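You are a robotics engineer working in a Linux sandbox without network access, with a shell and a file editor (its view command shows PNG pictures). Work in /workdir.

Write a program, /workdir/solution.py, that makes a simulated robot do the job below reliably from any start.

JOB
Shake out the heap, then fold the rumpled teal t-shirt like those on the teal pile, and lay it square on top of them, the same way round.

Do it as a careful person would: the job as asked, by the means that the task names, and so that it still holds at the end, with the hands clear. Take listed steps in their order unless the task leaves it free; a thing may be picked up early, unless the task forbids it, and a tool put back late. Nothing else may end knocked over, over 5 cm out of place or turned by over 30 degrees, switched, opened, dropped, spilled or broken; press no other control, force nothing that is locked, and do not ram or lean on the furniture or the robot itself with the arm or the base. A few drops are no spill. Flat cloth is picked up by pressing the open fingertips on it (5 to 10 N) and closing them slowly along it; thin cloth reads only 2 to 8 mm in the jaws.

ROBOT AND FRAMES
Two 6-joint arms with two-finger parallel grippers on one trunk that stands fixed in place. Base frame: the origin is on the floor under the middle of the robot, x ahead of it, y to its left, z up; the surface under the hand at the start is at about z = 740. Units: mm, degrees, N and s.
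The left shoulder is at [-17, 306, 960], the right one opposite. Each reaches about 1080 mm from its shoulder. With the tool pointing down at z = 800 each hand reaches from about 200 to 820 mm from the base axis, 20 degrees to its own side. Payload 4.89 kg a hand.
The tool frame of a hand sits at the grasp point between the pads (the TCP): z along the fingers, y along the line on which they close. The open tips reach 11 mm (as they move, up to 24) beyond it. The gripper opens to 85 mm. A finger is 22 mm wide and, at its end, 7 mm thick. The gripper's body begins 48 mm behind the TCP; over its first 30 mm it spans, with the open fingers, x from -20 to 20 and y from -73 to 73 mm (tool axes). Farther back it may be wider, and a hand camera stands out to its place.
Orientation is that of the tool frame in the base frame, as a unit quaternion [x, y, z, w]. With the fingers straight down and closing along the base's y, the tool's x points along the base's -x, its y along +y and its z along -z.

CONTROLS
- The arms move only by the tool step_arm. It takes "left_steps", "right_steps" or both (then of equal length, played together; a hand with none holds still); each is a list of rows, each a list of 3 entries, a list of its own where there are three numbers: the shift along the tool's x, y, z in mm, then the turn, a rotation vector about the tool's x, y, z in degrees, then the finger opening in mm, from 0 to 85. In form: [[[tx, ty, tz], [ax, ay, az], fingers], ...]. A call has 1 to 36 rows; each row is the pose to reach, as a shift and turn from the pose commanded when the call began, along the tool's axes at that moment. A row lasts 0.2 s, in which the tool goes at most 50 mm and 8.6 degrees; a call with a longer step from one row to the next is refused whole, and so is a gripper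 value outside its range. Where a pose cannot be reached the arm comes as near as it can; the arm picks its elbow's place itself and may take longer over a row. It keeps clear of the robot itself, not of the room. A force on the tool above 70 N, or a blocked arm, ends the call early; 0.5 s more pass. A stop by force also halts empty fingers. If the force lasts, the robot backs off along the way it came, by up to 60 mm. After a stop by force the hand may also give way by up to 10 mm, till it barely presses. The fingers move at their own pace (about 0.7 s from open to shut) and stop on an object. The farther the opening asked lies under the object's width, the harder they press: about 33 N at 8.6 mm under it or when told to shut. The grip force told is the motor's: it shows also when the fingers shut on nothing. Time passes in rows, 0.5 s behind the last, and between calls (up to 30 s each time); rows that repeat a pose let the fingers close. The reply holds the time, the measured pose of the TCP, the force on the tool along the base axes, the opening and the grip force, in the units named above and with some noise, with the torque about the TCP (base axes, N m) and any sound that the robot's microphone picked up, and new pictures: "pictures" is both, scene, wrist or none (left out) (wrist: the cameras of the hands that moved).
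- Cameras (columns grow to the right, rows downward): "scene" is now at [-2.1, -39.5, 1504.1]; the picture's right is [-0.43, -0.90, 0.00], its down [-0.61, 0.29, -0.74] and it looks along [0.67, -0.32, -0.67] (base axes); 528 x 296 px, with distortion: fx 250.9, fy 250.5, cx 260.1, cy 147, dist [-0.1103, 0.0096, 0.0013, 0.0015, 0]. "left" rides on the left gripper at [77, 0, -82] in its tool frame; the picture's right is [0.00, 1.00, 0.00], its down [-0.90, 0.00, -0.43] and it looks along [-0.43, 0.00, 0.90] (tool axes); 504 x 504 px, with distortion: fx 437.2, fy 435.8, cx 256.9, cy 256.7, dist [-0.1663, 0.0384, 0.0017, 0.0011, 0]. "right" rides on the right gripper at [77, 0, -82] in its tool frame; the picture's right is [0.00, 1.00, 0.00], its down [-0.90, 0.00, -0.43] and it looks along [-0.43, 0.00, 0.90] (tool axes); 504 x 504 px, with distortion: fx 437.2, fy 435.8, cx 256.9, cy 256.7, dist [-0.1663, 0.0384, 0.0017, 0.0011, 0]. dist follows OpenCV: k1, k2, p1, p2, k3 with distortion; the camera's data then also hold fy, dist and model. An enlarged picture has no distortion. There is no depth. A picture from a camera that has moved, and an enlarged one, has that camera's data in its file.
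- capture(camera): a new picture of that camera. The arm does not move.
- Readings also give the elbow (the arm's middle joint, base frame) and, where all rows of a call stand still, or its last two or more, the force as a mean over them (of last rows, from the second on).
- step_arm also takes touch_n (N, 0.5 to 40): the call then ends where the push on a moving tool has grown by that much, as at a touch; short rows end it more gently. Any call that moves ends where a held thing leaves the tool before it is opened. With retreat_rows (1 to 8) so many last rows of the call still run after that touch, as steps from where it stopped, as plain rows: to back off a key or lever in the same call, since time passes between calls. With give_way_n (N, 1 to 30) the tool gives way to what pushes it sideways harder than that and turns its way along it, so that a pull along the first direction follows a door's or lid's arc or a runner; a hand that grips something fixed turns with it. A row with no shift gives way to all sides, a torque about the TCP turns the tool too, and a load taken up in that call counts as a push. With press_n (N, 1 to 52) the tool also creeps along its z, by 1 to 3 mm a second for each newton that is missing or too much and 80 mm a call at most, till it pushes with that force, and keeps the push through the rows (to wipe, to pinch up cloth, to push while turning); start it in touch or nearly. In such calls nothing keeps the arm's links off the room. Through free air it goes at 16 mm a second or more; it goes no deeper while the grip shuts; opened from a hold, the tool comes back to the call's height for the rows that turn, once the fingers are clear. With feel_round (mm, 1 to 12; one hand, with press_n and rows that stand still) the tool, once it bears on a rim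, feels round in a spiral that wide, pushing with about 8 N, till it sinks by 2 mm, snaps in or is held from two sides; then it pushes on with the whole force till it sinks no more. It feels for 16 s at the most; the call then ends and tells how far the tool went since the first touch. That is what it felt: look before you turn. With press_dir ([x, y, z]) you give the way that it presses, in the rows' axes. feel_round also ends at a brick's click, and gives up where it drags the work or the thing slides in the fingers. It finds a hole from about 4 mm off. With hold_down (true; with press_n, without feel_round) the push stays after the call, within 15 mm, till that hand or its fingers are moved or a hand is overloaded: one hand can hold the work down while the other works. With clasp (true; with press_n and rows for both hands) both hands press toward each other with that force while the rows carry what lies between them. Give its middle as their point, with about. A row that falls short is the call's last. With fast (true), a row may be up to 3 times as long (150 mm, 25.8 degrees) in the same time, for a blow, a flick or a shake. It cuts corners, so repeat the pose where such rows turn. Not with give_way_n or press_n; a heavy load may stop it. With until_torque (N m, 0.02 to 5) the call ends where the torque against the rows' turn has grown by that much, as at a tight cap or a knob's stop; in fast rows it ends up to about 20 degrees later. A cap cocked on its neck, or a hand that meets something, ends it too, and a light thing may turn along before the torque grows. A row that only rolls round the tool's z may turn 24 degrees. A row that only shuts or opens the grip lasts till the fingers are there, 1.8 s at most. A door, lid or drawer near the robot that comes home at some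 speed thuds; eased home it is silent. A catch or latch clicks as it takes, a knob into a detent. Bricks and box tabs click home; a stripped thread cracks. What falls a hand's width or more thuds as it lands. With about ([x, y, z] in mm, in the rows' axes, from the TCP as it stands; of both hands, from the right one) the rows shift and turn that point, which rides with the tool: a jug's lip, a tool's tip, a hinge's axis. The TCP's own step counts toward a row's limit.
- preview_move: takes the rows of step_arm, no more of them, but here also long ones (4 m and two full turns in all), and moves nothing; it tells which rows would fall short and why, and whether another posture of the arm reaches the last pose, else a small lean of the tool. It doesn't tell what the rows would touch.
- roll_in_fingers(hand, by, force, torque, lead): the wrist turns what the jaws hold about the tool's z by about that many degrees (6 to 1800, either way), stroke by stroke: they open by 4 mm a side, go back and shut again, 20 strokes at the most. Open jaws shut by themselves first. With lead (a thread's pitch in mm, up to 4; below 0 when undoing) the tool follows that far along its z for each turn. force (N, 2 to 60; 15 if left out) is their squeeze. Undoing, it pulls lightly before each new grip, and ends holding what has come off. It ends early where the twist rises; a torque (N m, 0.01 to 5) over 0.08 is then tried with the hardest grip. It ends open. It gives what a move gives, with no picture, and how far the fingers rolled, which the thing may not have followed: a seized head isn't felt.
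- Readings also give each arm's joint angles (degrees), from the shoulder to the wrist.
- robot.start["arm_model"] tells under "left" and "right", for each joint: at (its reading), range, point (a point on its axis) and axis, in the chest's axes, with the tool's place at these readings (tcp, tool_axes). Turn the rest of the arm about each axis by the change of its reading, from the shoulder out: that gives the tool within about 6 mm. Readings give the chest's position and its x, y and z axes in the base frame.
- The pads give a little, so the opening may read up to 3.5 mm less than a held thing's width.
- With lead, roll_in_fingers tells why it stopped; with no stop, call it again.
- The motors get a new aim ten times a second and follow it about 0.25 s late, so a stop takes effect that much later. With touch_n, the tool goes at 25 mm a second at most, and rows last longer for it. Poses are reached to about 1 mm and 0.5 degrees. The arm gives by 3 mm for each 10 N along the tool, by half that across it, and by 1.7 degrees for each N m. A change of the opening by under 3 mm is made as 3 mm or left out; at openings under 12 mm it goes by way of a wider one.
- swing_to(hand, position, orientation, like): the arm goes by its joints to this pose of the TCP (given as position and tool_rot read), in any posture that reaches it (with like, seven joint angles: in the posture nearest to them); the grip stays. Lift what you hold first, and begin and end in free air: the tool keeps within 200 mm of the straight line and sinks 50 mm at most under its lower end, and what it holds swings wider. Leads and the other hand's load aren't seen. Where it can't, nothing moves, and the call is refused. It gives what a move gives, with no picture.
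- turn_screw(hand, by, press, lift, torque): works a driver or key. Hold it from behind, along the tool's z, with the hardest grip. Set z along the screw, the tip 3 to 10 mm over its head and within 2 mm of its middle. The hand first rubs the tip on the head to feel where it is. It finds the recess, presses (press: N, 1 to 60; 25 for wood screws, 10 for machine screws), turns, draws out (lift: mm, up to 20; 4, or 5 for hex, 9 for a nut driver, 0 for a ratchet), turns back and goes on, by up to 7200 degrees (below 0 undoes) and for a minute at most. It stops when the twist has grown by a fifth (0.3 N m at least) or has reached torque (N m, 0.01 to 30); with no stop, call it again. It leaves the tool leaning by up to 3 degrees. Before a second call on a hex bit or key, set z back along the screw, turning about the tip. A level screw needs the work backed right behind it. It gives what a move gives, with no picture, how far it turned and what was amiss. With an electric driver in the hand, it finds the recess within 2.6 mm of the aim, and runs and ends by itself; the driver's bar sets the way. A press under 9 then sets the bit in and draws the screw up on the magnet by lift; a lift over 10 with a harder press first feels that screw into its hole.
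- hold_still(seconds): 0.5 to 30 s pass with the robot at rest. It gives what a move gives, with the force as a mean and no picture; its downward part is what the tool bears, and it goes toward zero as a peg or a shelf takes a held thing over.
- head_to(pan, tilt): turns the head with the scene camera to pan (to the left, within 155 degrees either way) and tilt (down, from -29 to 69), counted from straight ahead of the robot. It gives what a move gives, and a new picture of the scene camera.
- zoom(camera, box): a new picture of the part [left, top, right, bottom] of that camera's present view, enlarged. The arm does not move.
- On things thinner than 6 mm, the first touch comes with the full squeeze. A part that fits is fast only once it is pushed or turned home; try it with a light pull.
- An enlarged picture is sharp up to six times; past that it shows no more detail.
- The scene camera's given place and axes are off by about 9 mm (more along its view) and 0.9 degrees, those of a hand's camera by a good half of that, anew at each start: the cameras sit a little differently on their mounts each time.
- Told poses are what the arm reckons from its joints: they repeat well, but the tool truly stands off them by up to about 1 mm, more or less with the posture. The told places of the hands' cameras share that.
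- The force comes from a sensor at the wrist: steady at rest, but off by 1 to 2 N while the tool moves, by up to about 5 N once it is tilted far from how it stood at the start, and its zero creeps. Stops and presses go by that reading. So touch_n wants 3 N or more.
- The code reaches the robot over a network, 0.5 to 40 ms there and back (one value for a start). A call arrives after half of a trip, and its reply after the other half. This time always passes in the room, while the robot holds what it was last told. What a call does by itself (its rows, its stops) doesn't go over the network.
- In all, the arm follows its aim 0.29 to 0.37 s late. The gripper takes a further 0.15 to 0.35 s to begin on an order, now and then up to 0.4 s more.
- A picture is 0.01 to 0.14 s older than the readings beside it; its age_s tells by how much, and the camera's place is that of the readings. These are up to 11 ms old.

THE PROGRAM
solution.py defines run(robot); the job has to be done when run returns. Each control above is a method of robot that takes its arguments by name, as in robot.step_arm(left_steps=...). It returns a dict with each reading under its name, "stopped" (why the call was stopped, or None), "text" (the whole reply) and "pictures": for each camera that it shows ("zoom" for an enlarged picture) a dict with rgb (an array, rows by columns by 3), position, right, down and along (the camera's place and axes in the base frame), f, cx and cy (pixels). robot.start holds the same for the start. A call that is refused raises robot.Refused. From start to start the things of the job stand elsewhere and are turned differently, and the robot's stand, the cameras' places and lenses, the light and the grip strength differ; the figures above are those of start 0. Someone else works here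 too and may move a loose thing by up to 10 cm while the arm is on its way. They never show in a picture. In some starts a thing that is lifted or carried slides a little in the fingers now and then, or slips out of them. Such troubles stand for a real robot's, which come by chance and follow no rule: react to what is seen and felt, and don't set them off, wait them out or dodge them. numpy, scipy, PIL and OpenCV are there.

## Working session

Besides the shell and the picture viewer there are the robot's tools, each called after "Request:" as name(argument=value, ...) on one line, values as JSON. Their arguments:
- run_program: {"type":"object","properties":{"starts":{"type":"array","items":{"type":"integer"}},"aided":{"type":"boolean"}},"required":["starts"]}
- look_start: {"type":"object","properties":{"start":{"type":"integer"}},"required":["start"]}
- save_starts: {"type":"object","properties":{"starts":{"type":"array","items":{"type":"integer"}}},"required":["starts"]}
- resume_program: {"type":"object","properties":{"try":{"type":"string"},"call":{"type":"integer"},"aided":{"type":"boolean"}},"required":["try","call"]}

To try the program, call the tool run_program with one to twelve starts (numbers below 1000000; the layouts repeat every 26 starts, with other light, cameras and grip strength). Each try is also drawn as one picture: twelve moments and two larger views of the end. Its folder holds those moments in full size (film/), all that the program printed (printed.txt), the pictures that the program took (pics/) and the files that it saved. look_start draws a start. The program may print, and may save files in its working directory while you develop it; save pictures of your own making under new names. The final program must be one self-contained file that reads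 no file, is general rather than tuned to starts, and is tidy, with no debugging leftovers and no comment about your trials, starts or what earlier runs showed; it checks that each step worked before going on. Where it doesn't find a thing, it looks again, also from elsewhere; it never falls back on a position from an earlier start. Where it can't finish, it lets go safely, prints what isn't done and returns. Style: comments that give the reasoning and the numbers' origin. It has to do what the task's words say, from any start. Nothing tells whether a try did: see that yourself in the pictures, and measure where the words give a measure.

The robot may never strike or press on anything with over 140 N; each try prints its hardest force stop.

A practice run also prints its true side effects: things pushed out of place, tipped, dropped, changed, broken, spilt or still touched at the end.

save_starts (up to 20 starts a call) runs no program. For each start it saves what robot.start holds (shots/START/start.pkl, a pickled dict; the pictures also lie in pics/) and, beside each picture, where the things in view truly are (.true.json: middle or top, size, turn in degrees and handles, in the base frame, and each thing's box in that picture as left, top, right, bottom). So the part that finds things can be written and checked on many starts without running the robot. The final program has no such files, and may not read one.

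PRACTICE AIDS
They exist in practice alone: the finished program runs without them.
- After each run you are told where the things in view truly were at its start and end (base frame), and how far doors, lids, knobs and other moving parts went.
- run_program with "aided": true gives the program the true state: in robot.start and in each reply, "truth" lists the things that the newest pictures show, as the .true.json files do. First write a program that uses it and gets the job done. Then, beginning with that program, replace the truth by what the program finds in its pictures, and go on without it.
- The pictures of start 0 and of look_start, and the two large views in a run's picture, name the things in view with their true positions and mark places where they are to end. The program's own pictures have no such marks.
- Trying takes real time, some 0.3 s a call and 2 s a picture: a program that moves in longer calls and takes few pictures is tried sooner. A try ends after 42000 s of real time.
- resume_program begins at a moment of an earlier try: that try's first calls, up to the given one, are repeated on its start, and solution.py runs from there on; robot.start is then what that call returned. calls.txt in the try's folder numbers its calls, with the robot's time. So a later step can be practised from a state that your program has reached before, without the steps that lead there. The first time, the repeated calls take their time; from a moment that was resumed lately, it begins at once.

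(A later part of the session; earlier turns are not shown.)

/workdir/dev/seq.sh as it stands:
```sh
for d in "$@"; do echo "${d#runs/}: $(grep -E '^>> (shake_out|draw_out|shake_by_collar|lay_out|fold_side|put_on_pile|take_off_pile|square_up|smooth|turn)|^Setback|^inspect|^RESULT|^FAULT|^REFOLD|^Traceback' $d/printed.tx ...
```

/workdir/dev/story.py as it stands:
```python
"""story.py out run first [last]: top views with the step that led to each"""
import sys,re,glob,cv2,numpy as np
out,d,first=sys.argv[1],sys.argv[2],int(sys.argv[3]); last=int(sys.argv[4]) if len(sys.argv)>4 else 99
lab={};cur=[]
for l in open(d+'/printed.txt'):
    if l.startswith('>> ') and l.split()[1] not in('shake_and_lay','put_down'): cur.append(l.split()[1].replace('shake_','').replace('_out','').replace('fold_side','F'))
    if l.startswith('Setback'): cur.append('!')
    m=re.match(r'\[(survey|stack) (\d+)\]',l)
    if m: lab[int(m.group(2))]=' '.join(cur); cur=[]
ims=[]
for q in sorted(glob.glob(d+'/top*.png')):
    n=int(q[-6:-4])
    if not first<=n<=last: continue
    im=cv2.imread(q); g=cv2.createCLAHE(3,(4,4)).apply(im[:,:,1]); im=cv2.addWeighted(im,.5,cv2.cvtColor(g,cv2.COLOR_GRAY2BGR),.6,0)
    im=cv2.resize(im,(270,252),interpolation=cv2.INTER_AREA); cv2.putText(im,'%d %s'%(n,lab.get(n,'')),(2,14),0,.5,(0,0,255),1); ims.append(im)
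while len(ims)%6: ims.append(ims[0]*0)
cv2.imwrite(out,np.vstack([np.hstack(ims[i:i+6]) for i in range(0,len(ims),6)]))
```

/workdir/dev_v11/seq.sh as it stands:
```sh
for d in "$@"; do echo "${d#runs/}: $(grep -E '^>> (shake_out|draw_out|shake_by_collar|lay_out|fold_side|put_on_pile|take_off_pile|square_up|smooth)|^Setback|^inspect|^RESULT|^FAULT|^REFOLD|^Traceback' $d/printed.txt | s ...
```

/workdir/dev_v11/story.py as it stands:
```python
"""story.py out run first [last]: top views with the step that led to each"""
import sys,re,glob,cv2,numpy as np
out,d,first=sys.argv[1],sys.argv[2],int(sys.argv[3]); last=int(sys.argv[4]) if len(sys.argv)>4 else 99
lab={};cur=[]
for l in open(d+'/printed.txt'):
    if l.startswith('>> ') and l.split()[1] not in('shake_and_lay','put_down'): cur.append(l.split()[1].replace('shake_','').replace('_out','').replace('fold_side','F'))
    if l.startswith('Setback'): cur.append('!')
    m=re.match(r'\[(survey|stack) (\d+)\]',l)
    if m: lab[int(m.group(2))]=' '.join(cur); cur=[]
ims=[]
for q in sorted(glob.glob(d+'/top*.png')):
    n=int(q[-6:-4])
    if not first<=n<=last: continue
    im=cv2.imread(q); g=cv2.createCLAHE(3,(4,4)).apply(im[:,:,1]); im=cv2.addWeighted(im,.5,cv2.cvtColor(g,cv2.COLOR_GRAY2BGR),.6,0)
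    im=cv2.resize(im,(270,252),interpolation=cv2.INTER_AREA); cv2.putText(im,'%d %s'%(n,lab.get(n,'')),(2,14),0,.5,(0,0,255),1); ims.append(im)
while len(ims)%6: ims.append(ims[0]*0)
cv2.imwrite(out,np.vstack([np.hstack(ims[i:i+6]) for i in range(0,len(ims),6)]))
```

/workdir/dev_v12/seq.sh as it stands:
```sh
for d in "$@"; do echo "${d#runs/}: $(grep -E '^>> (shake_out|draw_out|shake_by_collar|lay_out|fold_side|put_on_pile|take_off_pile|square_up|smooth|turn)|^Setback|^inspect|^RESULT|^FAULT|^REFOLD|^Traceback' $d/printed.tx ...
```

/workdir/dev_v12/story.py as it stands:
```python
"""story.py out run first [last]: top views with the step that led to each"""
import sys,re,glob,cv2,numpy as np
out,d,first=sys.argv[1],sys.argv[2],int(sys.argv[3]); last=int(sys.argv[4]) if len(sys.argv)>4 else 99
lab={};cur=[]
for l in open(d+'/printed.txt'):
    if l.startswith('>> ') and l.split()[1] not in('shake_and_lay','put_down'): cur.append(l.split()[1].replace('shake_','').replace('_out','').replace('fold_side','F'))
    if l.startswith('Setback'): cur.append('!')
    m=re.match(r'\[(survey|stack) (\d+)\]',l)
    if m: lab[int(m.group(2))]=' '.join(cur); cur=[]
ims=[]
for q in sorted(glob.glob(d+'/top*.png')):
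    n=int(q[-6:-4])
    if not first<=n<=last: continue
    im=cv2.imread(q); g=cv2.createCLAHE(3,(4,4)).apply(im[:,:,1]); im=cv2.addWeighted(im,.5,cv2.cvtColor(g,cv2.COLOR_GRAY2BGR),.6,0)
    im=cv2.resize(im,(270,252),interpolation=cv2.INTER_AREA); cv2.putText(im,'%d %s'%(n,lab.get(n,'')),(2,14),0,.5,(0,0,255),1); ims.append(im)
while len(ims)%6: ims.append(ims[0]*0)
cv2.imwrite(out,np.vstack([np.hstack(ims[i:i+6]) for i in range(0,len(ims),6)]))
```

Request:
run_program(starts=[254,255,256,257,258,259,260,261,262,263,264,265], aided=true)

```text
start 254: the program ran to its end; ended at 508 s after 170 calls; force stops 0; side effects: camp tee is still touched; picture: runs/039_start254/film.png
truly, at the start (base frame, mm): teal t-shirt middle [685.0, -469.0, 772.0], its own corners (two of the hem, then the upper outer ends) [[608.0, -449.0, 741.0], [679.0, -464.0, 741.0], [702.0, -578.0, 741.0], [656.0, -379.0, 741.0]], the middle of its top edge [758.0, -516.0, 745.0], 20% lying open; folded teal t-shirt middle [425.0, -297.0, 777.0], turned -105.0 degrees; folded teal t-shirt middle [421.0, -306.0, 756.0], turned -108.0 degrees; shirt board middle [422.0, -302.0, 743.0], turned -106.0 degrees
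truly, at the end (base frame, mm): teal t-shirt middle [420.0, -296.0, 801.0], its own corners (two of the hem, then the upper outer ends) [[517.0, -299.0, 799.0], [495.0, -346.0, 802.0], [457.0, -272.0, 800.0], [437.0, -339.0, 801.0]], the middle of its top edge [525.0, -320.0, 795.0], 25% lying open; folded teal t-shirt middle [426.0, -298.0, 777.0], turned -105.0 degrees; folded teal t-shirt middle [421.0, -306.0, 756.0], turned -108.0 degrees; shirt board middle [423.0, -302.0, 743.0], turned -106.0 degrees

start 255: the program ran to its end; ended at 482 s after 157 calls; force stops 0; side effects: none; picture: runs/039_start255/film.png
truly, at the start (base frame, mm): teal t-shirt middle [694.0, -348.0, 772.0], its own corners (two of the hem, then the upper outer ends) [[617.0, -328.0, 741.0], [688.0, -343.0, 741.0], [710.0, -457.0, 741.0], [665.0, -258.0, 741.0]], the middle of its top edge [767.0, -396.0, 745.0], 20% lying open; folded teal t-shirt middle [411.0, -257.0, 777.0], turned -73.0 degrees; folded teal t-shirt middle [413.0, -261.0, 756.0], turned -75.0 degrees; shirt board middle [411.0, -262.0, 743.0], turned -74.0 degrees
truly, at the end (base frame, mm): teal t-shirt middle [556.0, 122.0, 744.0], its own corners (two of the hem, then the upper outer ends) [[480.0, -115.0, 742.0], [724.0, -66.0, 761.0], [758.0, 268.0, 747.0], [294.0, 163.0, 749.0]], the middle of its top edge [509.0, 311.0, 742.0], 90% lying open; folded teal t-shirt middle [411.0, -257.0, 777.0], turned -73.0 degrees; shirt board middle [411.0, -262.0, 743.0], turned -74.0 degrees; folded teal t-shirt middle [413.0, -261.0, 756.0], turned -75.0 degrees

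start 256: the program ran to its end; ended at 481 s after 163 calls; force stops 0; side effects: none; picture: runs/039_start256/film.png
truly, at the start (base frame, mm): teal t-shirt middle [745.0, -386.0, 772.0], its own corners (two of the hem, then the upper outer ends) [[669.0, -364.0, 741.0], [740.0, -381.0, 741.0], [759.0, -496.0, 741.0], [719.0, -295.0, 741.0]], the middle of its top edge [816.0, -436.0, 745.0], 20% lying open; folded teal t-shirt middle [419.0, -339.0, 777.0], turned -72.0 degrees; folded teal t-shirt middle [421.0, -344.0, 756.0], turned -74.0 degrees; shirt board middle [419.0, -344.0, 743.0], turned -73.0 degrees
truly, at the end (base frame, mm): teal t-shirt middle [513.0, 99.0, 751.0], its own corners (two of the hem, then the upper outer ends) [[658.0, -13.0, 755.0], [693.0, 195.0, 758.0], [394.0, 242.0, 749.0], [435.0, 0.0, 741.0]], the middle of its top edge [362.0, 97.0, 755.0], 60% lying open; folded teal t-shirt middle [419.0, -339.0, 777.0], turned -72.0 degrees; folded teal t-shirt middle [421.0, -344.0, 756.0], turned -74.0 degrees; shirt board middle [419.0, -344.0, 743.0], turned -73.0 degrees

start 257: the program ran to its end; ended at 483 s after 158 calls; force stops 0; side effects: camp tee is still touched; picture: runs/039_start257/film.png
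truly, at the start (base frame, mm): teal t-shirt middle [725.0, -441.0, 772.0], its own corners (two of the hem, then the upper outer ends) [[649.0, -465.0, 741.0], [717.0, -440.0, 741.0], [796.0, -525.0, 741.0], [653.0, -380.0, 741.0]], the middle of its top edge [812.0, -444.0, 745.0], 21% lying open; folded teal t-shirt middle [429.0, -313.0, 777.0], turned -94.0 degrees; folded teal t-shirt middle [427.0, -325.0, 756.0], turned -97.0 degrees; shirt board middle [427.0, -318.0, 743.0], turned -95.0 degrees
truly, at the end (base frame, mm): teal t-shirt middle [521.0, 77.0, 746.0], its own corners (two of the hem, then the upper outer ends) [[299.0, 117.0, 741.0], [302.0, -30.0, 742.0], [654.0, -12.0, 759.0], [631.0, 46.0, 741.0]], the middle of its top edge [718.0, 103.0, 742.0], 64% lying open; folded teal t-shirt middle [429.0, -313.0, 777.0], turned -94.0 degrees; shirt board middle [427.0, -318.0, 743.0], turned -95.0 degrees; folded teal t-shirt middle [427.0, -325.0, 756.0], turned -97.0 degrees

start 258: the program ran to its end; ended at 445 s after 146 calls; force stops 0; side effects: none; picture: runs/039_start258/film.png
truly, at the start (base frame, mm): teal t-shirt middle [688.0, -358.0, 772.0], its own corners (two of the hem, then the upper outer ends) [[610.0, -372.0, 741.0], [681.0, -355.0, 741.0], [749.0, -449.0, 741.0], [624.0, -288.0, 741.0]], the middle of its top edge [774.0, -370.0, 745.0], 20% lying open; folded teal t-shirt middle [419.0, -280.0, 777.0], turned -102.0 degrees; folded teal t-shirt middle [415.0, -292.0, 756.0], turned -104.0 degrees; shirt board middle [416.0, -285.0, 743.0], turned -103.0 degrees
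truly, at the end (base frame, mm): teal t-shirt middle [514.0, 97.0, 745.0], its own corners (two of the hem, then the upper outer ends) [[287.0, 257.0, 742.0], [304.0, -60.0, 750.0], [600.0, -63.0, 741.0], [605.0, 246.0, 746.0]], the middle of its top edge [712.0, 99.0, 742.0], 90% lying open; folded teal t-shirt middle [419.0, -280.0, 777.0], turned -102.0 degrees; folded teal t-shirt middle [415.0, -292.0, 756.0], turned -104.0 degrees; shirt board middle [416.0, -285.0, 743.0], turned -103.0 degrees

start 259: the program ran to its end; ended at 486 s after 150 calls; force stops 0; side effects: camp tee is still touched; picture: runs/039_start259/film.png
truly, at the start (base frame, mm): teal t-shirt middle [670.0, -465.0, 772.0], its own corners (two of the hem, then the upper outer ends) [[591.0, -455.0, 741.0], [664.0, -461.0, 741.0], [700.0, -571.0, 741.0], [630.0, -380.0, 741.0]], the middle of its top edge [748.0, -503.0, 745.0], 20% lying open; folded teal t-shirt middle [393.0, -358.0, 777.0], turned -73.0 degrees; folded teal t-shirt middle [395.0, -361.0, 756.0], turned -76.0 degrees; shirt board middle [393.0, -363.0, 743.0], turned -75.0 degrees
truly, at the end (base frame, mm): teal t-shirt middle [724.0, 167.0, 746.0], its own corners (two of the hem, then the upper outer ends) [[562.0, 339.0, 741.0], [538.0, 56.0, 750.0], [822.0, -82.0, 747.0], [750.0, 319.0, 745.0]], the middle of its top edge [694.0, 128.0, 742.0], 60% lying open

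start 260: the program ran to its end; ended at 400 s after 130 calls; force stops 0; side effects: none; picture: runs/039_start260/film.png
truly, at the start (base frame, mm): teal t-shirt middle [752.0, -382.0, 772.0], its own corners (two of the hem, then the upper outer ends) [[673.0, -377.0, 741.0], [746.0, -378.0, 741.0], [789.0, -486.0, 741.0], [707.0, -299.0, 741.0]], the middle of its top edge [833.0, -415.0, 745.0], 20% lying open; folded teal t-shirt middle [401.0, -273.0, 777.0], turned -85.0 degrees; folded teal t-shirt middle [403.0, -279.0, 756.0], turned -88.0 degrees; shirt board middle [400.0, -278.0, 743.0], turned -87.0 degrees
truly, at the end (base frame, mm): teal t-shirt middle [513.0, 97.0, 745.0], its own corners (two of the hem, then the upper outer ends) [[291.0, 258.0, 742.0], [292.0, -62.0, 742.0], [583.0, -83.0, 741.0], [595.0, 260.0, 741.0]], the middle of its top edge [712.0, 91.0, 742.0], 91% lying open; folded teal t-shirt middle [401.0, -273.0, 777.0], turned -85.0 degrees; folded teal t-shirt middle [403.0, -279.0, 756.0], turned -88.0 degrees; shirt board middle [400.0, -278.0, 743.0], turned -87.0 degrees

start 261: the program ran to its end; ended at 482 s after 159 calls; force stops 0; side effects: camp tee is still touched; picture: runs/039_start261/film.png
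truly, at the start (base frame, mm): teal t-shirt middle [669.0, -367.0, 772.0], its own corners (two of the hem, then the upper outer ends) [[590.0, -372.0, 741.0], [662.0, -363.0, 741.0], [719.0, -465.0, 741.0], [613.0, -290.0, 741.0]], the middle of its top edge [753.0, -389.0, 745.0], 21% lying open; folded teal t-shirt middle [423.0, -274.0, 777.0], turned -110.0 degrees; folded teal t-shirt middle [418.0, -279.0, 756.0], turned -113.0 degrees; shirt board middle [420.0, -278.0, 743.0], turned -111.0 degrees
truly, at the end (base frame, mm): teal t-shirt middle [458.0, 119.0, 746.0], its own corners (two of the hem, then the upper outer ends) [[332.0, 259.0, 747.0], [317.0, 7.0, 749.0], [510.0, -4.0, 741.0], [561.0, 340.0, 741.0]], the middle of its top edge [646.0, 94.0, 742.0], 75% lying open; folded teal t-shirt middle [423.0, -274.0, 777.0], turned -110.0 degrees; folded teal t-shirt middle [418.0, -279.0, 756.0], turned -113.0 degrees; shirt board middle [420.0, -278.0, 743.0], turned -111.0 degrees

start 262: the program ran to its end; ended at 485 s after 153 calls; force stops 0; side effects: none; picture: runs/039_start262/film.png
truly, at the start (base frame, mm): teal t-shirt middle [672.0, -384.0, 772.0], its own corners (two of the hem, then the upper outer ends) [[593.0, -375.0, 741.0], [666.0, -380.0, 741.0], [703.0, -490.0, 741.0], [631.0, -299.0, 741.0]], the middle of its top edge [750.0, -422.0, 745.0], 21% lying open; folded teal t-shirt middle [413.0, -309.0, 777.0], turned -83.0 degrees; folded teal t-shirt middle [415.0, -313.0, 756.0], turned -86.0 degrees; shirt board middle [412.0, -314.0, 743.0], turned -85.0 degrees
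truly, at the end (base frame, mm): teal t-shirt middle [744.0, 69.0, 750.0], its own corners (two of the hem, then the upper outer ends) [[770.0, 299.0, 742.0], [643.0, 216.0, 742.0], [645.0, -43.0, 750.0], [639.0, 79.0, 750.0]], the middle of its top edge [766.0, -93.0, 744.0], 46% lying open

start 263: the program ran to its end; ended at 491 s after 160 calls; force stops 0; side effects: none; picture: runs/039_start263/film.png
truly, at the start (base frame, mm): teal t-shirt middle [696.0, -459.0, 772.0], its own corners (two of the hem, then the upper outer ends) [[621.0, -433.0, 741.0], [691.0, -453.0, 741.0], [705.0, -569.0, 741.0], [674.0, -367.0, 741.0]], the middle of its top edge [765.0, -511.0, 745.0], 21% lying open; folded teal t-shirt middle [427.0, -343.0, 777.0], turned -87.0 degrees; folded teal t-shirt middle [428.0, -350.0, 756.0], turned -90.0 degrees; shirt board middle [426.0, -348.0, 743.0], turned -88.0 degrees
truly, at the end (base frame, mm): teal t-shirt middle [516.0, 101.0, 744.0], its own corners (two of the hem, then the upper outer ends) [[291.0, -59.0, 742.0], [293.0, 261.0, 742.0], [620.0, 249.0, 745.0], [591.0, -74.0, 741.0]], the middle of its top edge [713.0, 97.0, 743.0], 91% lying open; folded teal t-shirt middle [427.0, -343.0, 777.0], turned -87.0 degrees; folded teal t-shirt middle [428.0, -350.0, 756.0], turned -90.0 degrees; shirt board middle [426.0, -348.0, 743.0], turned -88.0 degrees

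start 264: the program ran to its end; ended at 489 s after 158 calls; force stops 0; side effects: camp tee is still touched; picture: runs/039_start264/film.png
truly, at the start (base frame, mm): teal t-shirt middle [746.0, -452.0, 772.0], its own corners (two of the hem, then the upper outer ends) [[672.0, -424.0, 741.0], [742.0, -446.0, 741.0], [752.0, -562.0, 741.0], [727.0, -359.0, 741.0]], the middle of its top edge [814.0, -506.0, 745.0], 21% lying open; folded teal t-shirt middle [397.0, -330.0, 777.0], turned -90.0 degrees
truly, at the end (base frame, mm): teal t-shirt middle [385.0, -332.0, 801.0], its own corners (two of the hem, then the upper outer ends) [[483.0, -318.0, 796.0], [478.0, -342.0, 796.0], [415.0, -295.0, 799.0], [420.0, -346.0, 801.0]], the middle of its top edge [498.0, -322.0, 791.0], 25% lying open; folded teal t-shirt middle [398.0, -331.0, 777.0], turned -91.0 degrees; folded teal t-shirt middle [396.0, -340.0, 756.0], turned -93.0 degrees; shirt board middle [396.0, -335.0, 743.0], turned -92.0 degrees

start 265: the program ran to its end; ended at 484 s after 156 calls; force stops 0; side effects: none; picture: runs/039_start265/film.png
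truly, at the start (base frame, mm): teal t-shirt middle [709.0, -354.0, 772.0], its own corners (two of the hem, then the upper outer ends) [[635.0, -382.0, 741.0], [702.0, -353.0, 741.0], [785.0, -434.0, 741.0], [634.0, -297.0, 741.0]], the middle of its top edge [796.0, -352.0, 745.0], 20% lying open; folded teal t-shirt middle [417.0, -354.0, 777.0], turned -100.0 degrees; folded teal t-shirt middle [414.0, -366.0, 756.0], turned -103.0 degrees; shirt board middle [415.0, -358.0, 743.0], turned -101.0 degrees
truly, at the end (base frame, mm): teal t-shirt middle [594.0, 156.0, 749.0], its own corners (two of the hem, then the upper outer ends) [[491.0, -39.0, 744.0], [662.0, -73.0, 742.0], [689.0, 206.0, 744.0], [454.0, 285.0, 750.0]], the middle of its top edge [655.0, 256.0, 742.0], 69% lying open; folded teal t-shirt middle [417.0, -354.0, 777.0], turned -100.0 degrees; shirt board middle [415.0, -358.0, 743.0], turned -101.0 degrees; folded teal t-shirt middle [414.0, -366.0, 756.0], turned -103.0 degrees
```

```bash
cd /workdir; sh dev/seq.sh runs/039_*; grep -h -E "PREVIEW|    AT" runs/039_*/printed.txt | cut -c1-330 | head -30; python3 dev/story.py view/a.png runs/039_start254 2 && python3 dev/story.py view/b.png runs/039_start255 2 && python3 dev/story.py view/c.png runs/039_start256 2
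```

```text
039_start254: S L T L T S S D S S L S L F F P ok OFF [the right hand holds no cloth.] 
039_start255: S L T L L S L T L S L F F REFOLD True C S S 
039_start256: S L T S S L F F P inspect the shirt lies off the edges of the pile OFF [the right hand holds no cloth.] S S S [the right hand holds no cloth.] S 
039_start257: S L T L S L S [stopped in row 19 (right hand): the held thing left the tool] S S L S S L F F 
039_start258: S L T S S L T S L F F REFOLD True C S L CAP 
039_start259: S L T L T L S S L L S L T L S L 
039_start260: S L T L L S L F F REFOLD True C S L CAP 
039_start261: S L T L T L S S L T S S [stopped in row 18 (right hand): the held thing left the tool] S S L S 
039_start262: S L T L L L T L S L F F P ok OFF S S 
039_start263: S L T S L T L S L F F REFOLD True C S S S L 
039_start264: S L T L S S S L T L S L F F P ok OFF [the right hand holds no cloth.] 
039_start265: S L T L T L L L L S L F F P ok OFF S 
    AT [ 560.  225. 1179.  -90.   -0.   -0.    0.] [ 560.  -25. 1180.   90.   -0.   -0.    0.] aim [ 560.  225. 1180.  -90.    0.    0.    0.] [ 560.  -25. 1180.   90.    0.    0.    0.] [6.8, 4.4, 0.0, 76.5, 80.8, 89.9, -83.1] [26.3, 19.4, 0.0, 58.0, 77.2, 90.3, -63.8] [-0.2, 0.8, -0.4] [0.0, -0.3, -0.3]
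    AT [ 575.  253. 1154.  -89.   -0.    0.    0.] [ 555.    5. 1154.   81.   -0.   -0.    0.] aim [ 560.  244. 1180.  -90.    0.    0.    0.] [ 560.   -6. 1180.   90.    0.    0.    0.] [3.8, 4.8, 0.0, 79.8, 84.5, 90.3, -85.3] [28.9, 21.2, 0.0, 59.3, 80.0, 90.0, -52.2] [-0.3, 0.1, -1.1] [-1.1, 0.8, 0.3]
```

View /workdir/view/a.png

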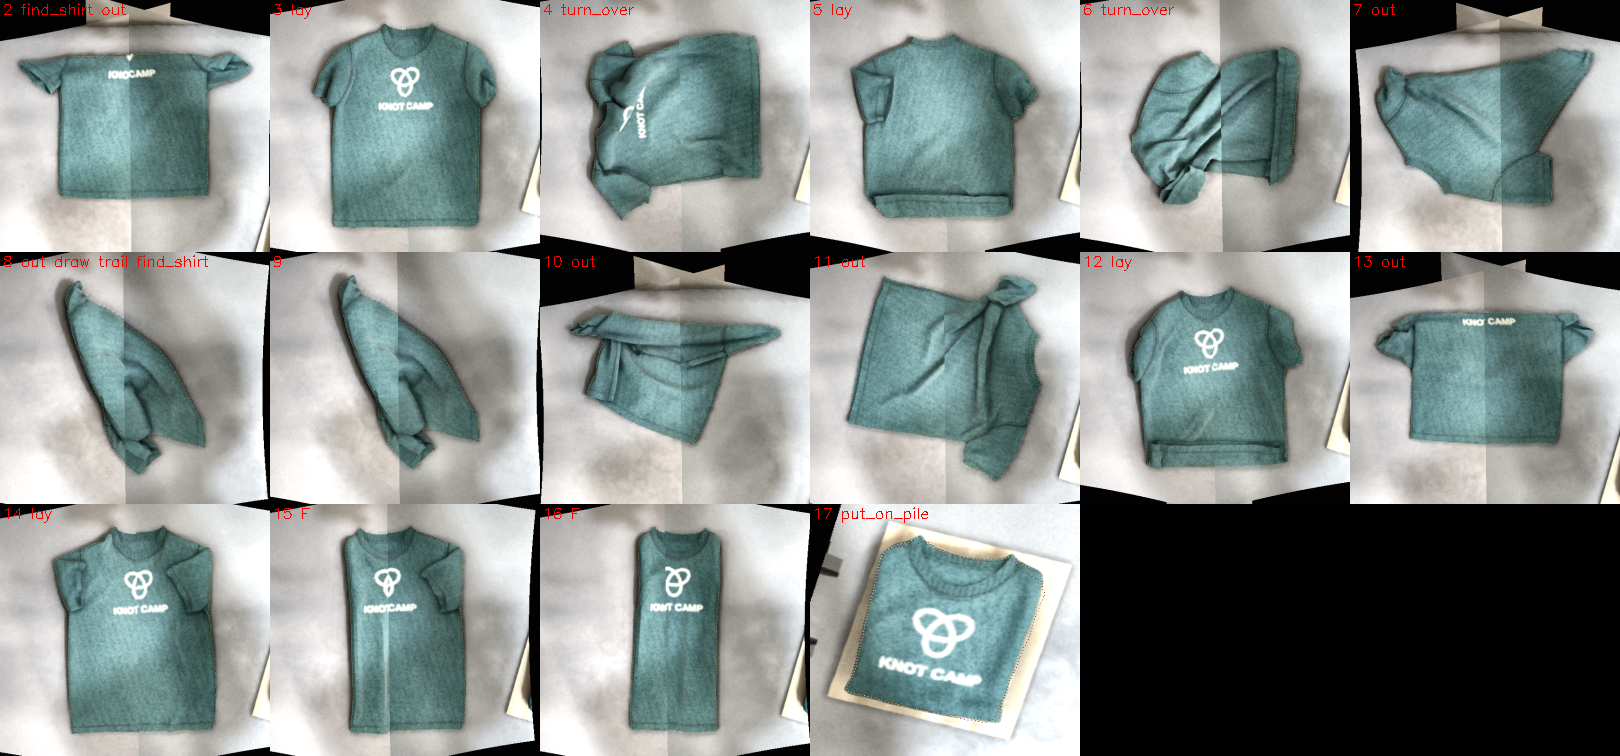

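View /workdir/view/b.png

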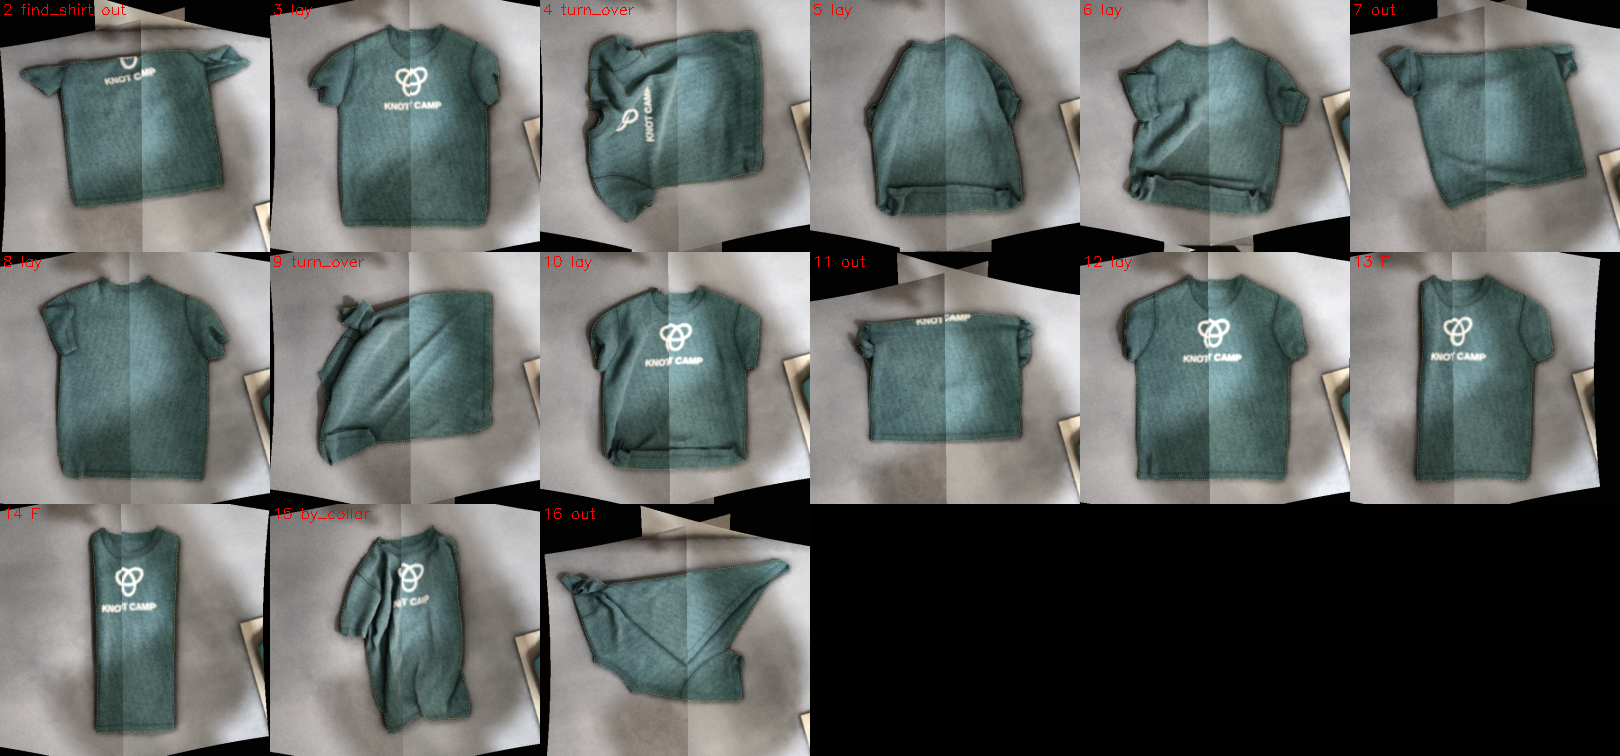

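View /workdir/view/c.png

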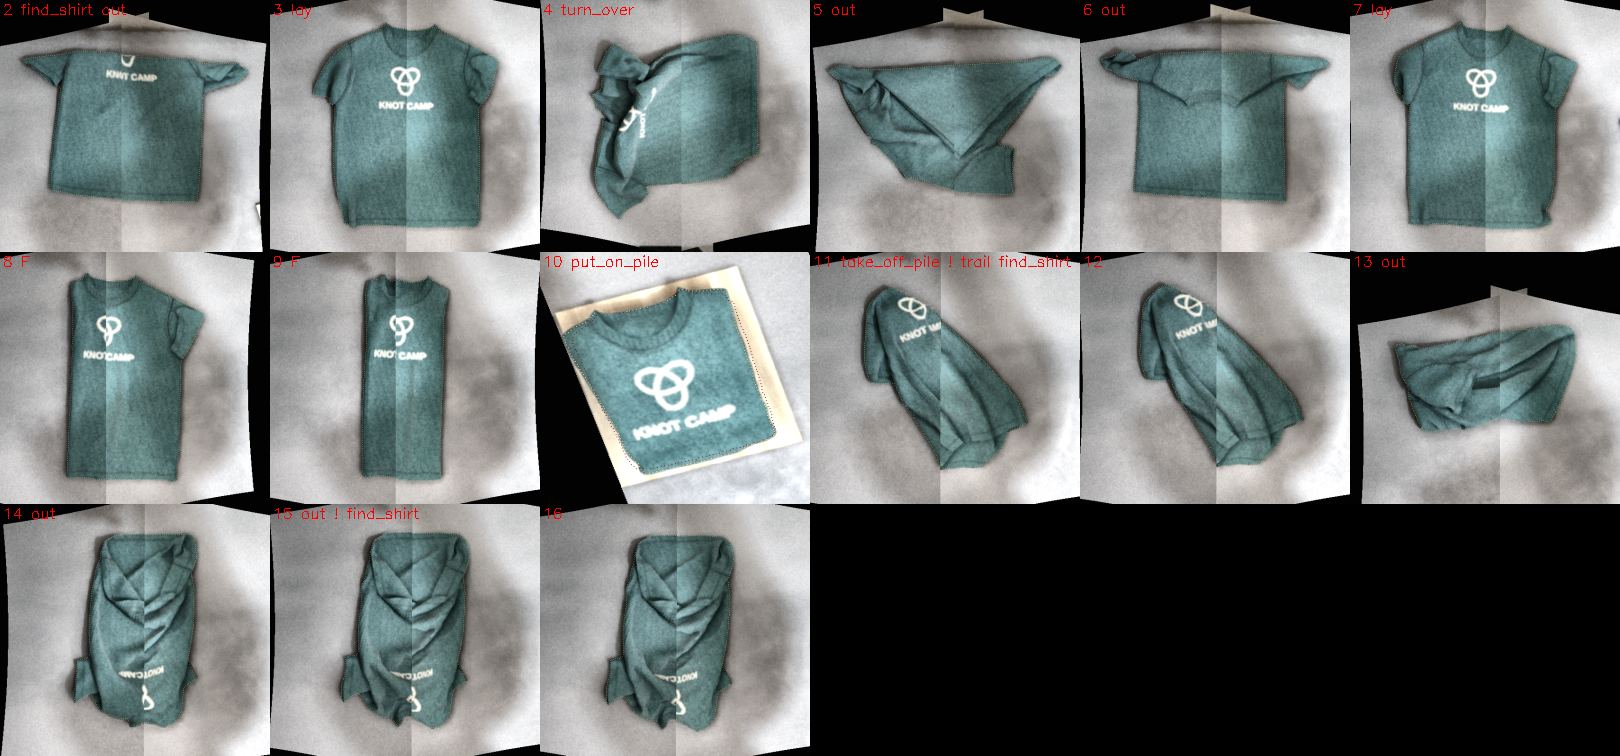

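```bash
cd /workdir && for k in 254 256 262 264 265; do echo == $k; grep -v '^ *$' runs/039_start$k/printed.txt | sed '/solution.py/,$d' | grep -vE '^    truth|shift|piles|lifted|tips' | sed -n '/>> put_on_pile/,$p' | cut -c1-170 | head -16; done; grep -B1 -A3 "^\[stack" runs/039_start256/printed.txt | cut -c1-420; python3 dev/story.py view/a.png runs/039_start257 2 && python3 dev/story.py view/b.png runs/039_start259 2 && python3 dev/story.py view/c.png runs/039_start261 2
```

```text
== 254
>> put_on_pile t 436.2
pile [ 423.6 -297.8] -14.9 179.8 221.5 top 780.7 print 3438
[pinched] real 5198 t 446 L z768.1 F6.8 o7.2 g23 R z769.1 F7.1 o7.7 g17
[stack 17] real 5407 t 460 L z1022.6 F-0.6 o24.0 g0 R z1133.2 F-0.5 o24.5 g0
    excess [-2.4 -2.6  3.1  2.6] overhang 4.9 collar [116.6   6.7] print 3391 pleat 0.3 6.8
inspect None
Again, since of a test.
>> take_off_pile t 460.5
[REPINCH left right] real 5804 t 479 L z818.7 F6.1 o0.0 g22 R z821.6 F1.1 o0.0 g23
[REPINCH left right] real 6044 t 492 L z821.2 F0.2 o0.0 g22 R z820.0 F6.6 o0.0 g22
Setback: the right hand holds no cloth.
>> put_down t 501.8 True
ost recent call last):
== 256
>> put_on_pile t 249.2
pile [ 416.5 -342.2] 18.5 179.6 222.2 top 779.3 print 3688
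[pinched] real 2821 t 261 L z768.6 F5.6 o6.2 g17 R z768.3 F7.4 o5.9 g19
[stack 10] real 3055 t 275 L z1022.5 F-0.2 o24.6 g0 R z1132.8 F-0.5 o24.2 g0
    excess [ 2.4 -1.3 -0.9  8.4] overhang 2.3 collar [112.8   6.5] print 3573 pleat 5.2 6.7
inspect the shirt lies off the edges of the pile
Again, since of a test.
>> take_off_pile t 274.7
[REPINCH left right] real 3672 t 299 L z821.1 F1.7 o0.0 g9 R z819.1 F6.4 o0.0 g22
[REPINCH right] real 3979 t 313 L z821.9 F1.0 o2.3 g21 R z819.5 F5.1 o0.0 g23
Setback: the right hand holds no cloth.
>> put_down t 318.6 True
>> trail t 324.7
>> find_shirt t 336.2
[survey 11] real 4466 t 342 L z1114.3 F0.3 o24.2 g0 R z1112.2 F0.9 o24.2 g0
    spread False 395.2 [442.7  -8.3] 42.5 L [ 95. 113.  96. 103.  99.  59.] R [82. 93. 92. 86. 78. 66.] hem False
== 262
>> put_on_pile t 363.8
pile [ 411.8 -311.5] 6.8 181.2 224.3 top 775.0 print 3907
[pinched] real 4451 t 377 L z768.2 F5.5 o6.7 g26 R z768.6 F6.2 o6.7 g27
[stack 14] real 4742 t 392 L z1023.0 F0.3 o23.7 g0 R z1127.0 F-0.9 o23.7 g0
    excess [ 1.3  0.6  3.4 -5.4] overhang 7.0 collar [115.6   6.8] print 3790 pleat 0.7 6.2
inspect None
Again, since of a test.
>> take_off_pile t 391.5
[REPINCH left] real 5141 t 409 L z819.2 F6.0 o0.0 g31 R z822.2 F1.1 o1.5 g15
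[REPINCH left] real 5545 t 426 L z821.6 F0.9 o0.0 g11 R z822.2 F1.5 o1.5 g15
[pinched] real 5686 t 432 L z819.9 F5.4 o1.9 g38 R z822.2 F1.2 o1.5 g15
    span 114.0
>> shake_and_lay t 437.7
[survey 15] real 5874 t 450 L z1114.1 F0.4 o24.1 g0 R z1113.0 F-0.2 o23.7 g0
    spread False 413.4 [323.3  50.8] 6.2 L [115. 170. 136. 140. 127. 106.] R [93. 95. 91. 86. 86. 76.] hem False
>> shake_out t 450.1
== 264
>> put_on_pile t 424.9
pile [ 395.6 -331.7] -0.3 180.1 221.3 top 780.0 print 3677
[pinched] real 5415 t 436 L z768.5 F4.8 o6.8 g34 R z768.9 F7.2 o6.4 g22
[stack 16] real 5659 t 451 L z1024.5 F-1.1 o24.0 g0 R z1133.0 F-0.5 o24.4 g0
    excess [ 2.2 -3.2 -3.   0.1] overhang 5.8 collar [109.3   8.1] print 3556 pleat 2.6 9.2
inspect None
Again, since of a test.
>> take_off_pile t 450.9
[REPINCH left right] real 5788 t 460 L z818.4 F5.6 o0.0 g31 R z820.6 F4.0 o0.0 g32
[REPINCH right] real 6058 t 474 L z820.3 F1.9 o2.0 g29 R z819.8 F6.1 o0.0 g30
Setback: the right hand holds no cloth.
>> put_down t 482.3 True
ost recent call last):
== 265
>> put_on_pile t 373.6
pile [ 415.2 -355.7] -10.0 183.1 225.5 top 773.5 print 3615
[pinched] real 4503 t 385 L z768.0 F6.7 o7.0 g26 R z769.2 F6.8 o7.0 g22
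[stack 15] real 4849 t 400 L z1023.0 F0.2 o24.6 g0 R z1125.8 F0.2 o24.2 g0
    excess [ 7.1  3.  -6.7  7.6] overhang 1.7 collar [108.5   1.4] print 3581 pleat 0 1.4
inspect None
Again, since of a test.
>> take_off_pile t 400.4
[REPINCH left right] real 4967 t 408 L z819.6 F5.4 o0.4 g35 R z819.6 F5.3 o0.0 g27
[REPINCH right] real 5447 t 424 L z819.8 F6.4 o3.9 g36 R z821.1 F1.4 o0.0 g19
[pinched] real 5817 t 436 L z819.9 F5.7 o3.9 g36 R z822.2 F1.6 o2.0 g28
    span 114.0
>> shake_and_lay t 441.4
[survey 16] real 6054 t 454 L z1112.2 F0.0 o23.8 g0 R z1113.2 F0.1 o23.8 g0
    spread True 414.9 [350.3 145.2] -6.6 L [ 95.  93.  85. 103. 102.  97.] R [136. 126. 107. 164. 135. 104.] hem False
>> shake_out t 454.1
[pinched] real 2821 t 261 L z768.6 F5.6 o6.2 g17 R z768.3 F7.4 o5.9 g19
[stack 10] real 3055 t 275 L z1022.5 F-0.2 o24.6 g0 R z1132.8 F-0.5 o24.2 g0
    truth {'centre': [410, -341, 802], 'corners': [[534, -397, 813], [474, -214, 796], [290, -303, 799], [344, -450, 803]], 'top_z': 823.0, 'own_corners': [[487, -306, 802], [513, -354, 801], [440, -287, 803], [478, -343, 803]], 'lies_open': 0.27, 'neck': [514, -302, 789]}
    piles  [([419.0, -339.0, 777.0], -72.0), ([421.0, -344.0, 756.0], -74.0), ([419.0, -344.0, 743.0], -73.0)]
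    excess [ 2.4 -1.3 -0.9  8.4] overhang 2.3 collar [112.8   6.5] print 3573 pleat 5.2 6.7
```

View /workdir/view/a.png

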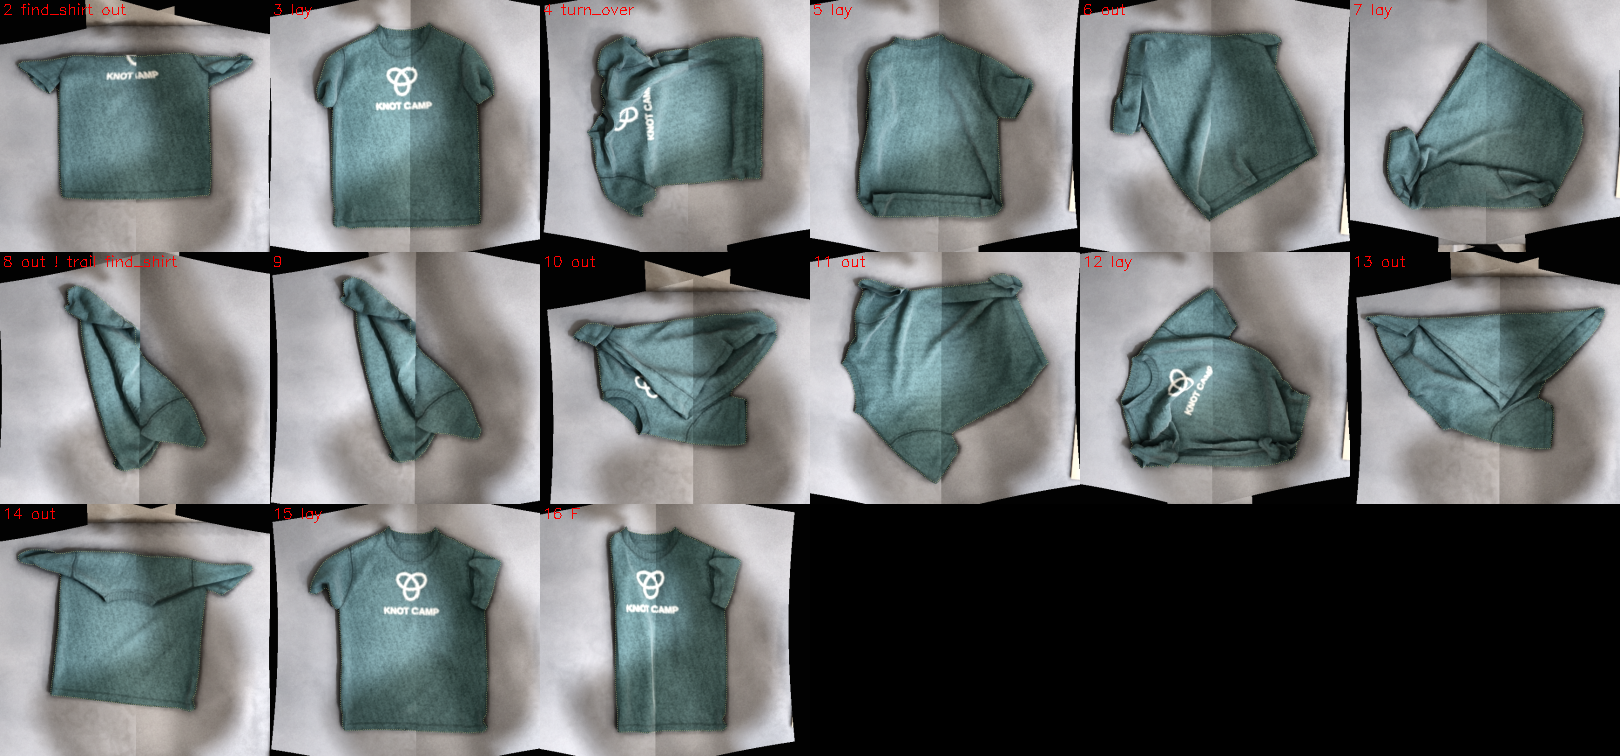

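View /workdir/view/b.png

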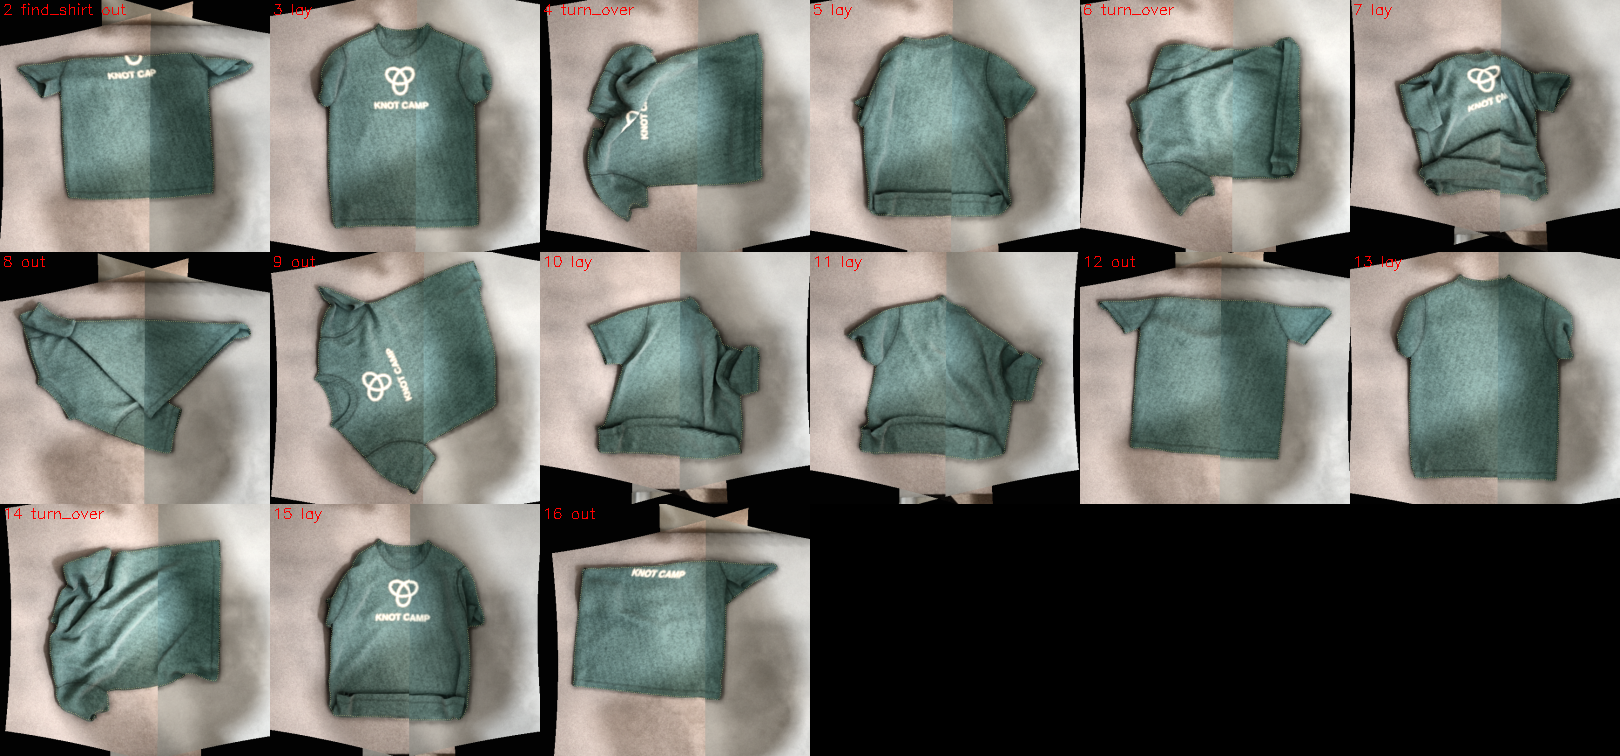

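View /workdir/view/c.png

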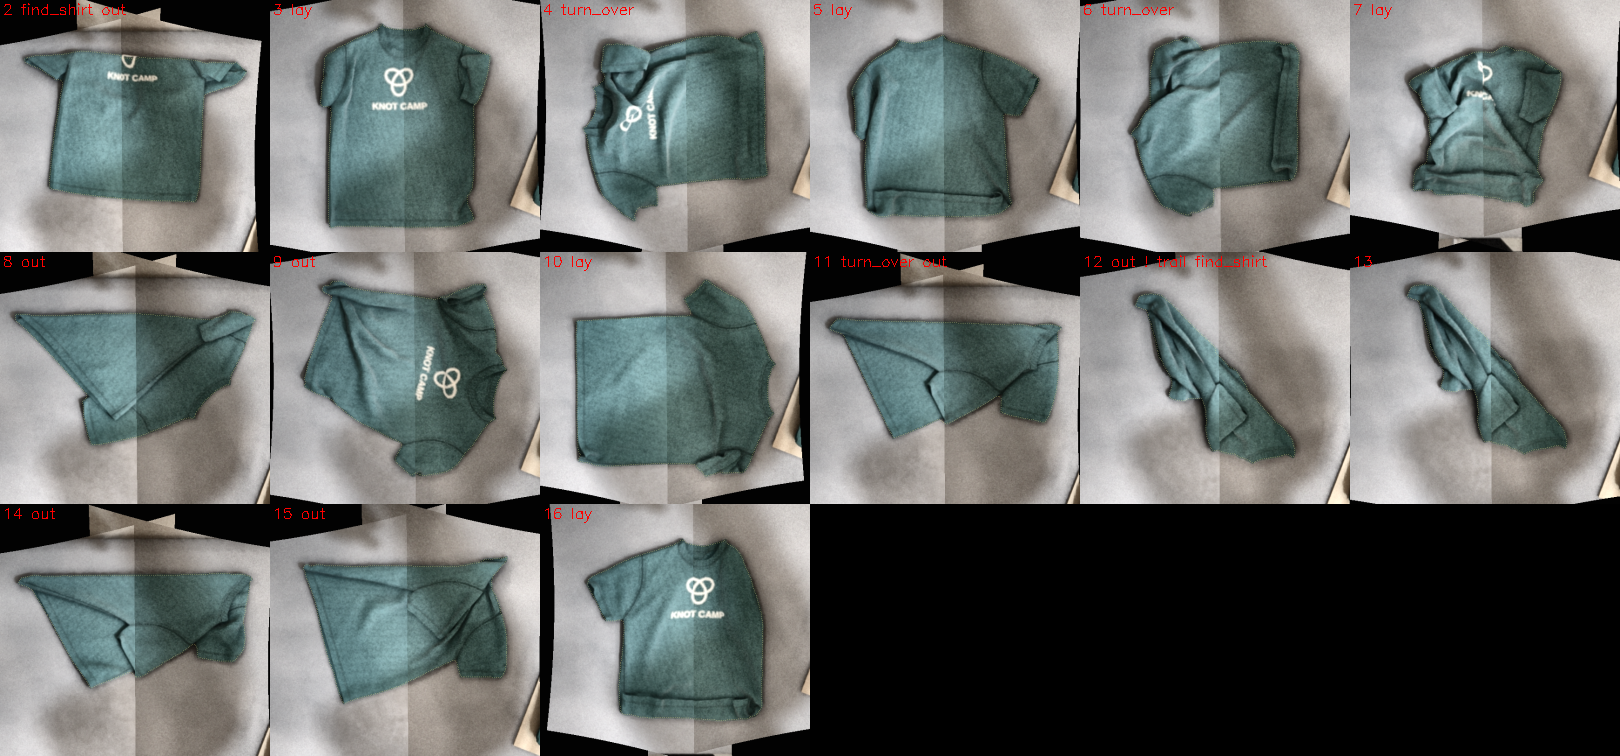

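```bash
cd /workdir && ls runs/039_start256/pics | head -20; cat > /tmp/m.py <<'E'
import glob,re,cv2,numpy as np,pickle
out=[]
for d in sorted(glob.glob('/workdir/runs/03[0169]_*')):
    t=open(d+'/printed.txt').read()
    m=re.search(r'\[stack (\d+)\]',t); p=re.findall(r'^pile \[\s*([-\d.]+)\s+([-\d.]+)\s*\] ([-\d.]+)',t[:m.start()] if m else '',re.M)
    if not m: continue
    im=cv2.imread(d+'/top%02d.png'%int(m.group(1))); a=np.radians(float(p[-1][2]))
    r,c=np.nonzero(im.max(axis=2)==0); x=170-r; y=150-c
    s=x*np.cos(a)+y*np.sin(a); w=-x*np.sin(a)+y*np.cos(a); k=np.abs(s)<115
    out.append((round(w[k&(w>0)].min()) if (k&(w>0)).any() else 999, round(-w[k&(w<0)].max()) if (k&(w<0)).any() else 999,d[-12:]))
print(sorted(out)[:14]); print(sorted(out,key=lambda o:o[1])[:6], len(out))
E
python3 /tmp/m.py; diff <(sed -n '/def take_off_pile/,/the whole job/p' dev_v11/p3_job.py) /dev/null
```

```text
000_left.json
000_left.png
000_right.json
000_right.png
000_scene.json
000_scene.png
001_left.json
001_left.png
001_right.json
001_right.png
002_left.json
002_left.png
002_right.json
002_right.png
004_left.json
004_left.png
004_right.json
004_right.png
007_scene.json
007_scene.png
[(103, 193, '036_start235'), (103, 194, '039_start256'), (105, 191, '031_start214'), (107, 999, '030_start212'), (109, 999, '031_start216'), (134, 999, '036_start234'), (134, 999, '036_start237'), (135, 999, '030_start205'), (137, 999, '030_start208'), (138, 999, '036_start241'), (139, 999, '031_start228'), (140, 999, '036_start231'), (141, 999, '031_start218'), (142, 182, '036_start230')]
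[(174, 172, '031_start220'), (147, 178, '031_start225'), (158, 180, '030_start200'), (164, 182, '030_start233'), (142, 182, '036_start230'), (166, 188, '036_start240')] 41
1,15d0
<     def take_off_pile(self):
<         """Takes the shirt by its fold back to the lane, and lays it there as it lay on the pile."""
<         length = self.pile.length
<         s = STRIP_JAW / 2 - length / 2 + 8           # both fingertips over the pile's top, where they can't grip it
<         self.arms.move(self.on_pile_at(s, 150, STRIP_SPREAD + 40, jaw=STRIP_JAW))
<         self.on_pile = False
<         self.pinch(self.on_pile_at(s, 0, STRIP_SPREAD, jaw=STRIP_JAW - 10), PACKET, least=0.5, firm=False)
<         span = self.arms.span()
<         self.follow([self.on_pile_at(s + 0.6 * length, length + 20, span / 2)]
<                     + [self.pair(x, z, span, 90) for x, z in ((650, length + 40), (650, length - 40), (440, 40), (420, PACKET - 6))])
<         self.let_go(HANDS, 40)
<         self.near_pile = False
<         return self.survey([510, self.lane], 15)
< 
<     # ---- the whole job
```

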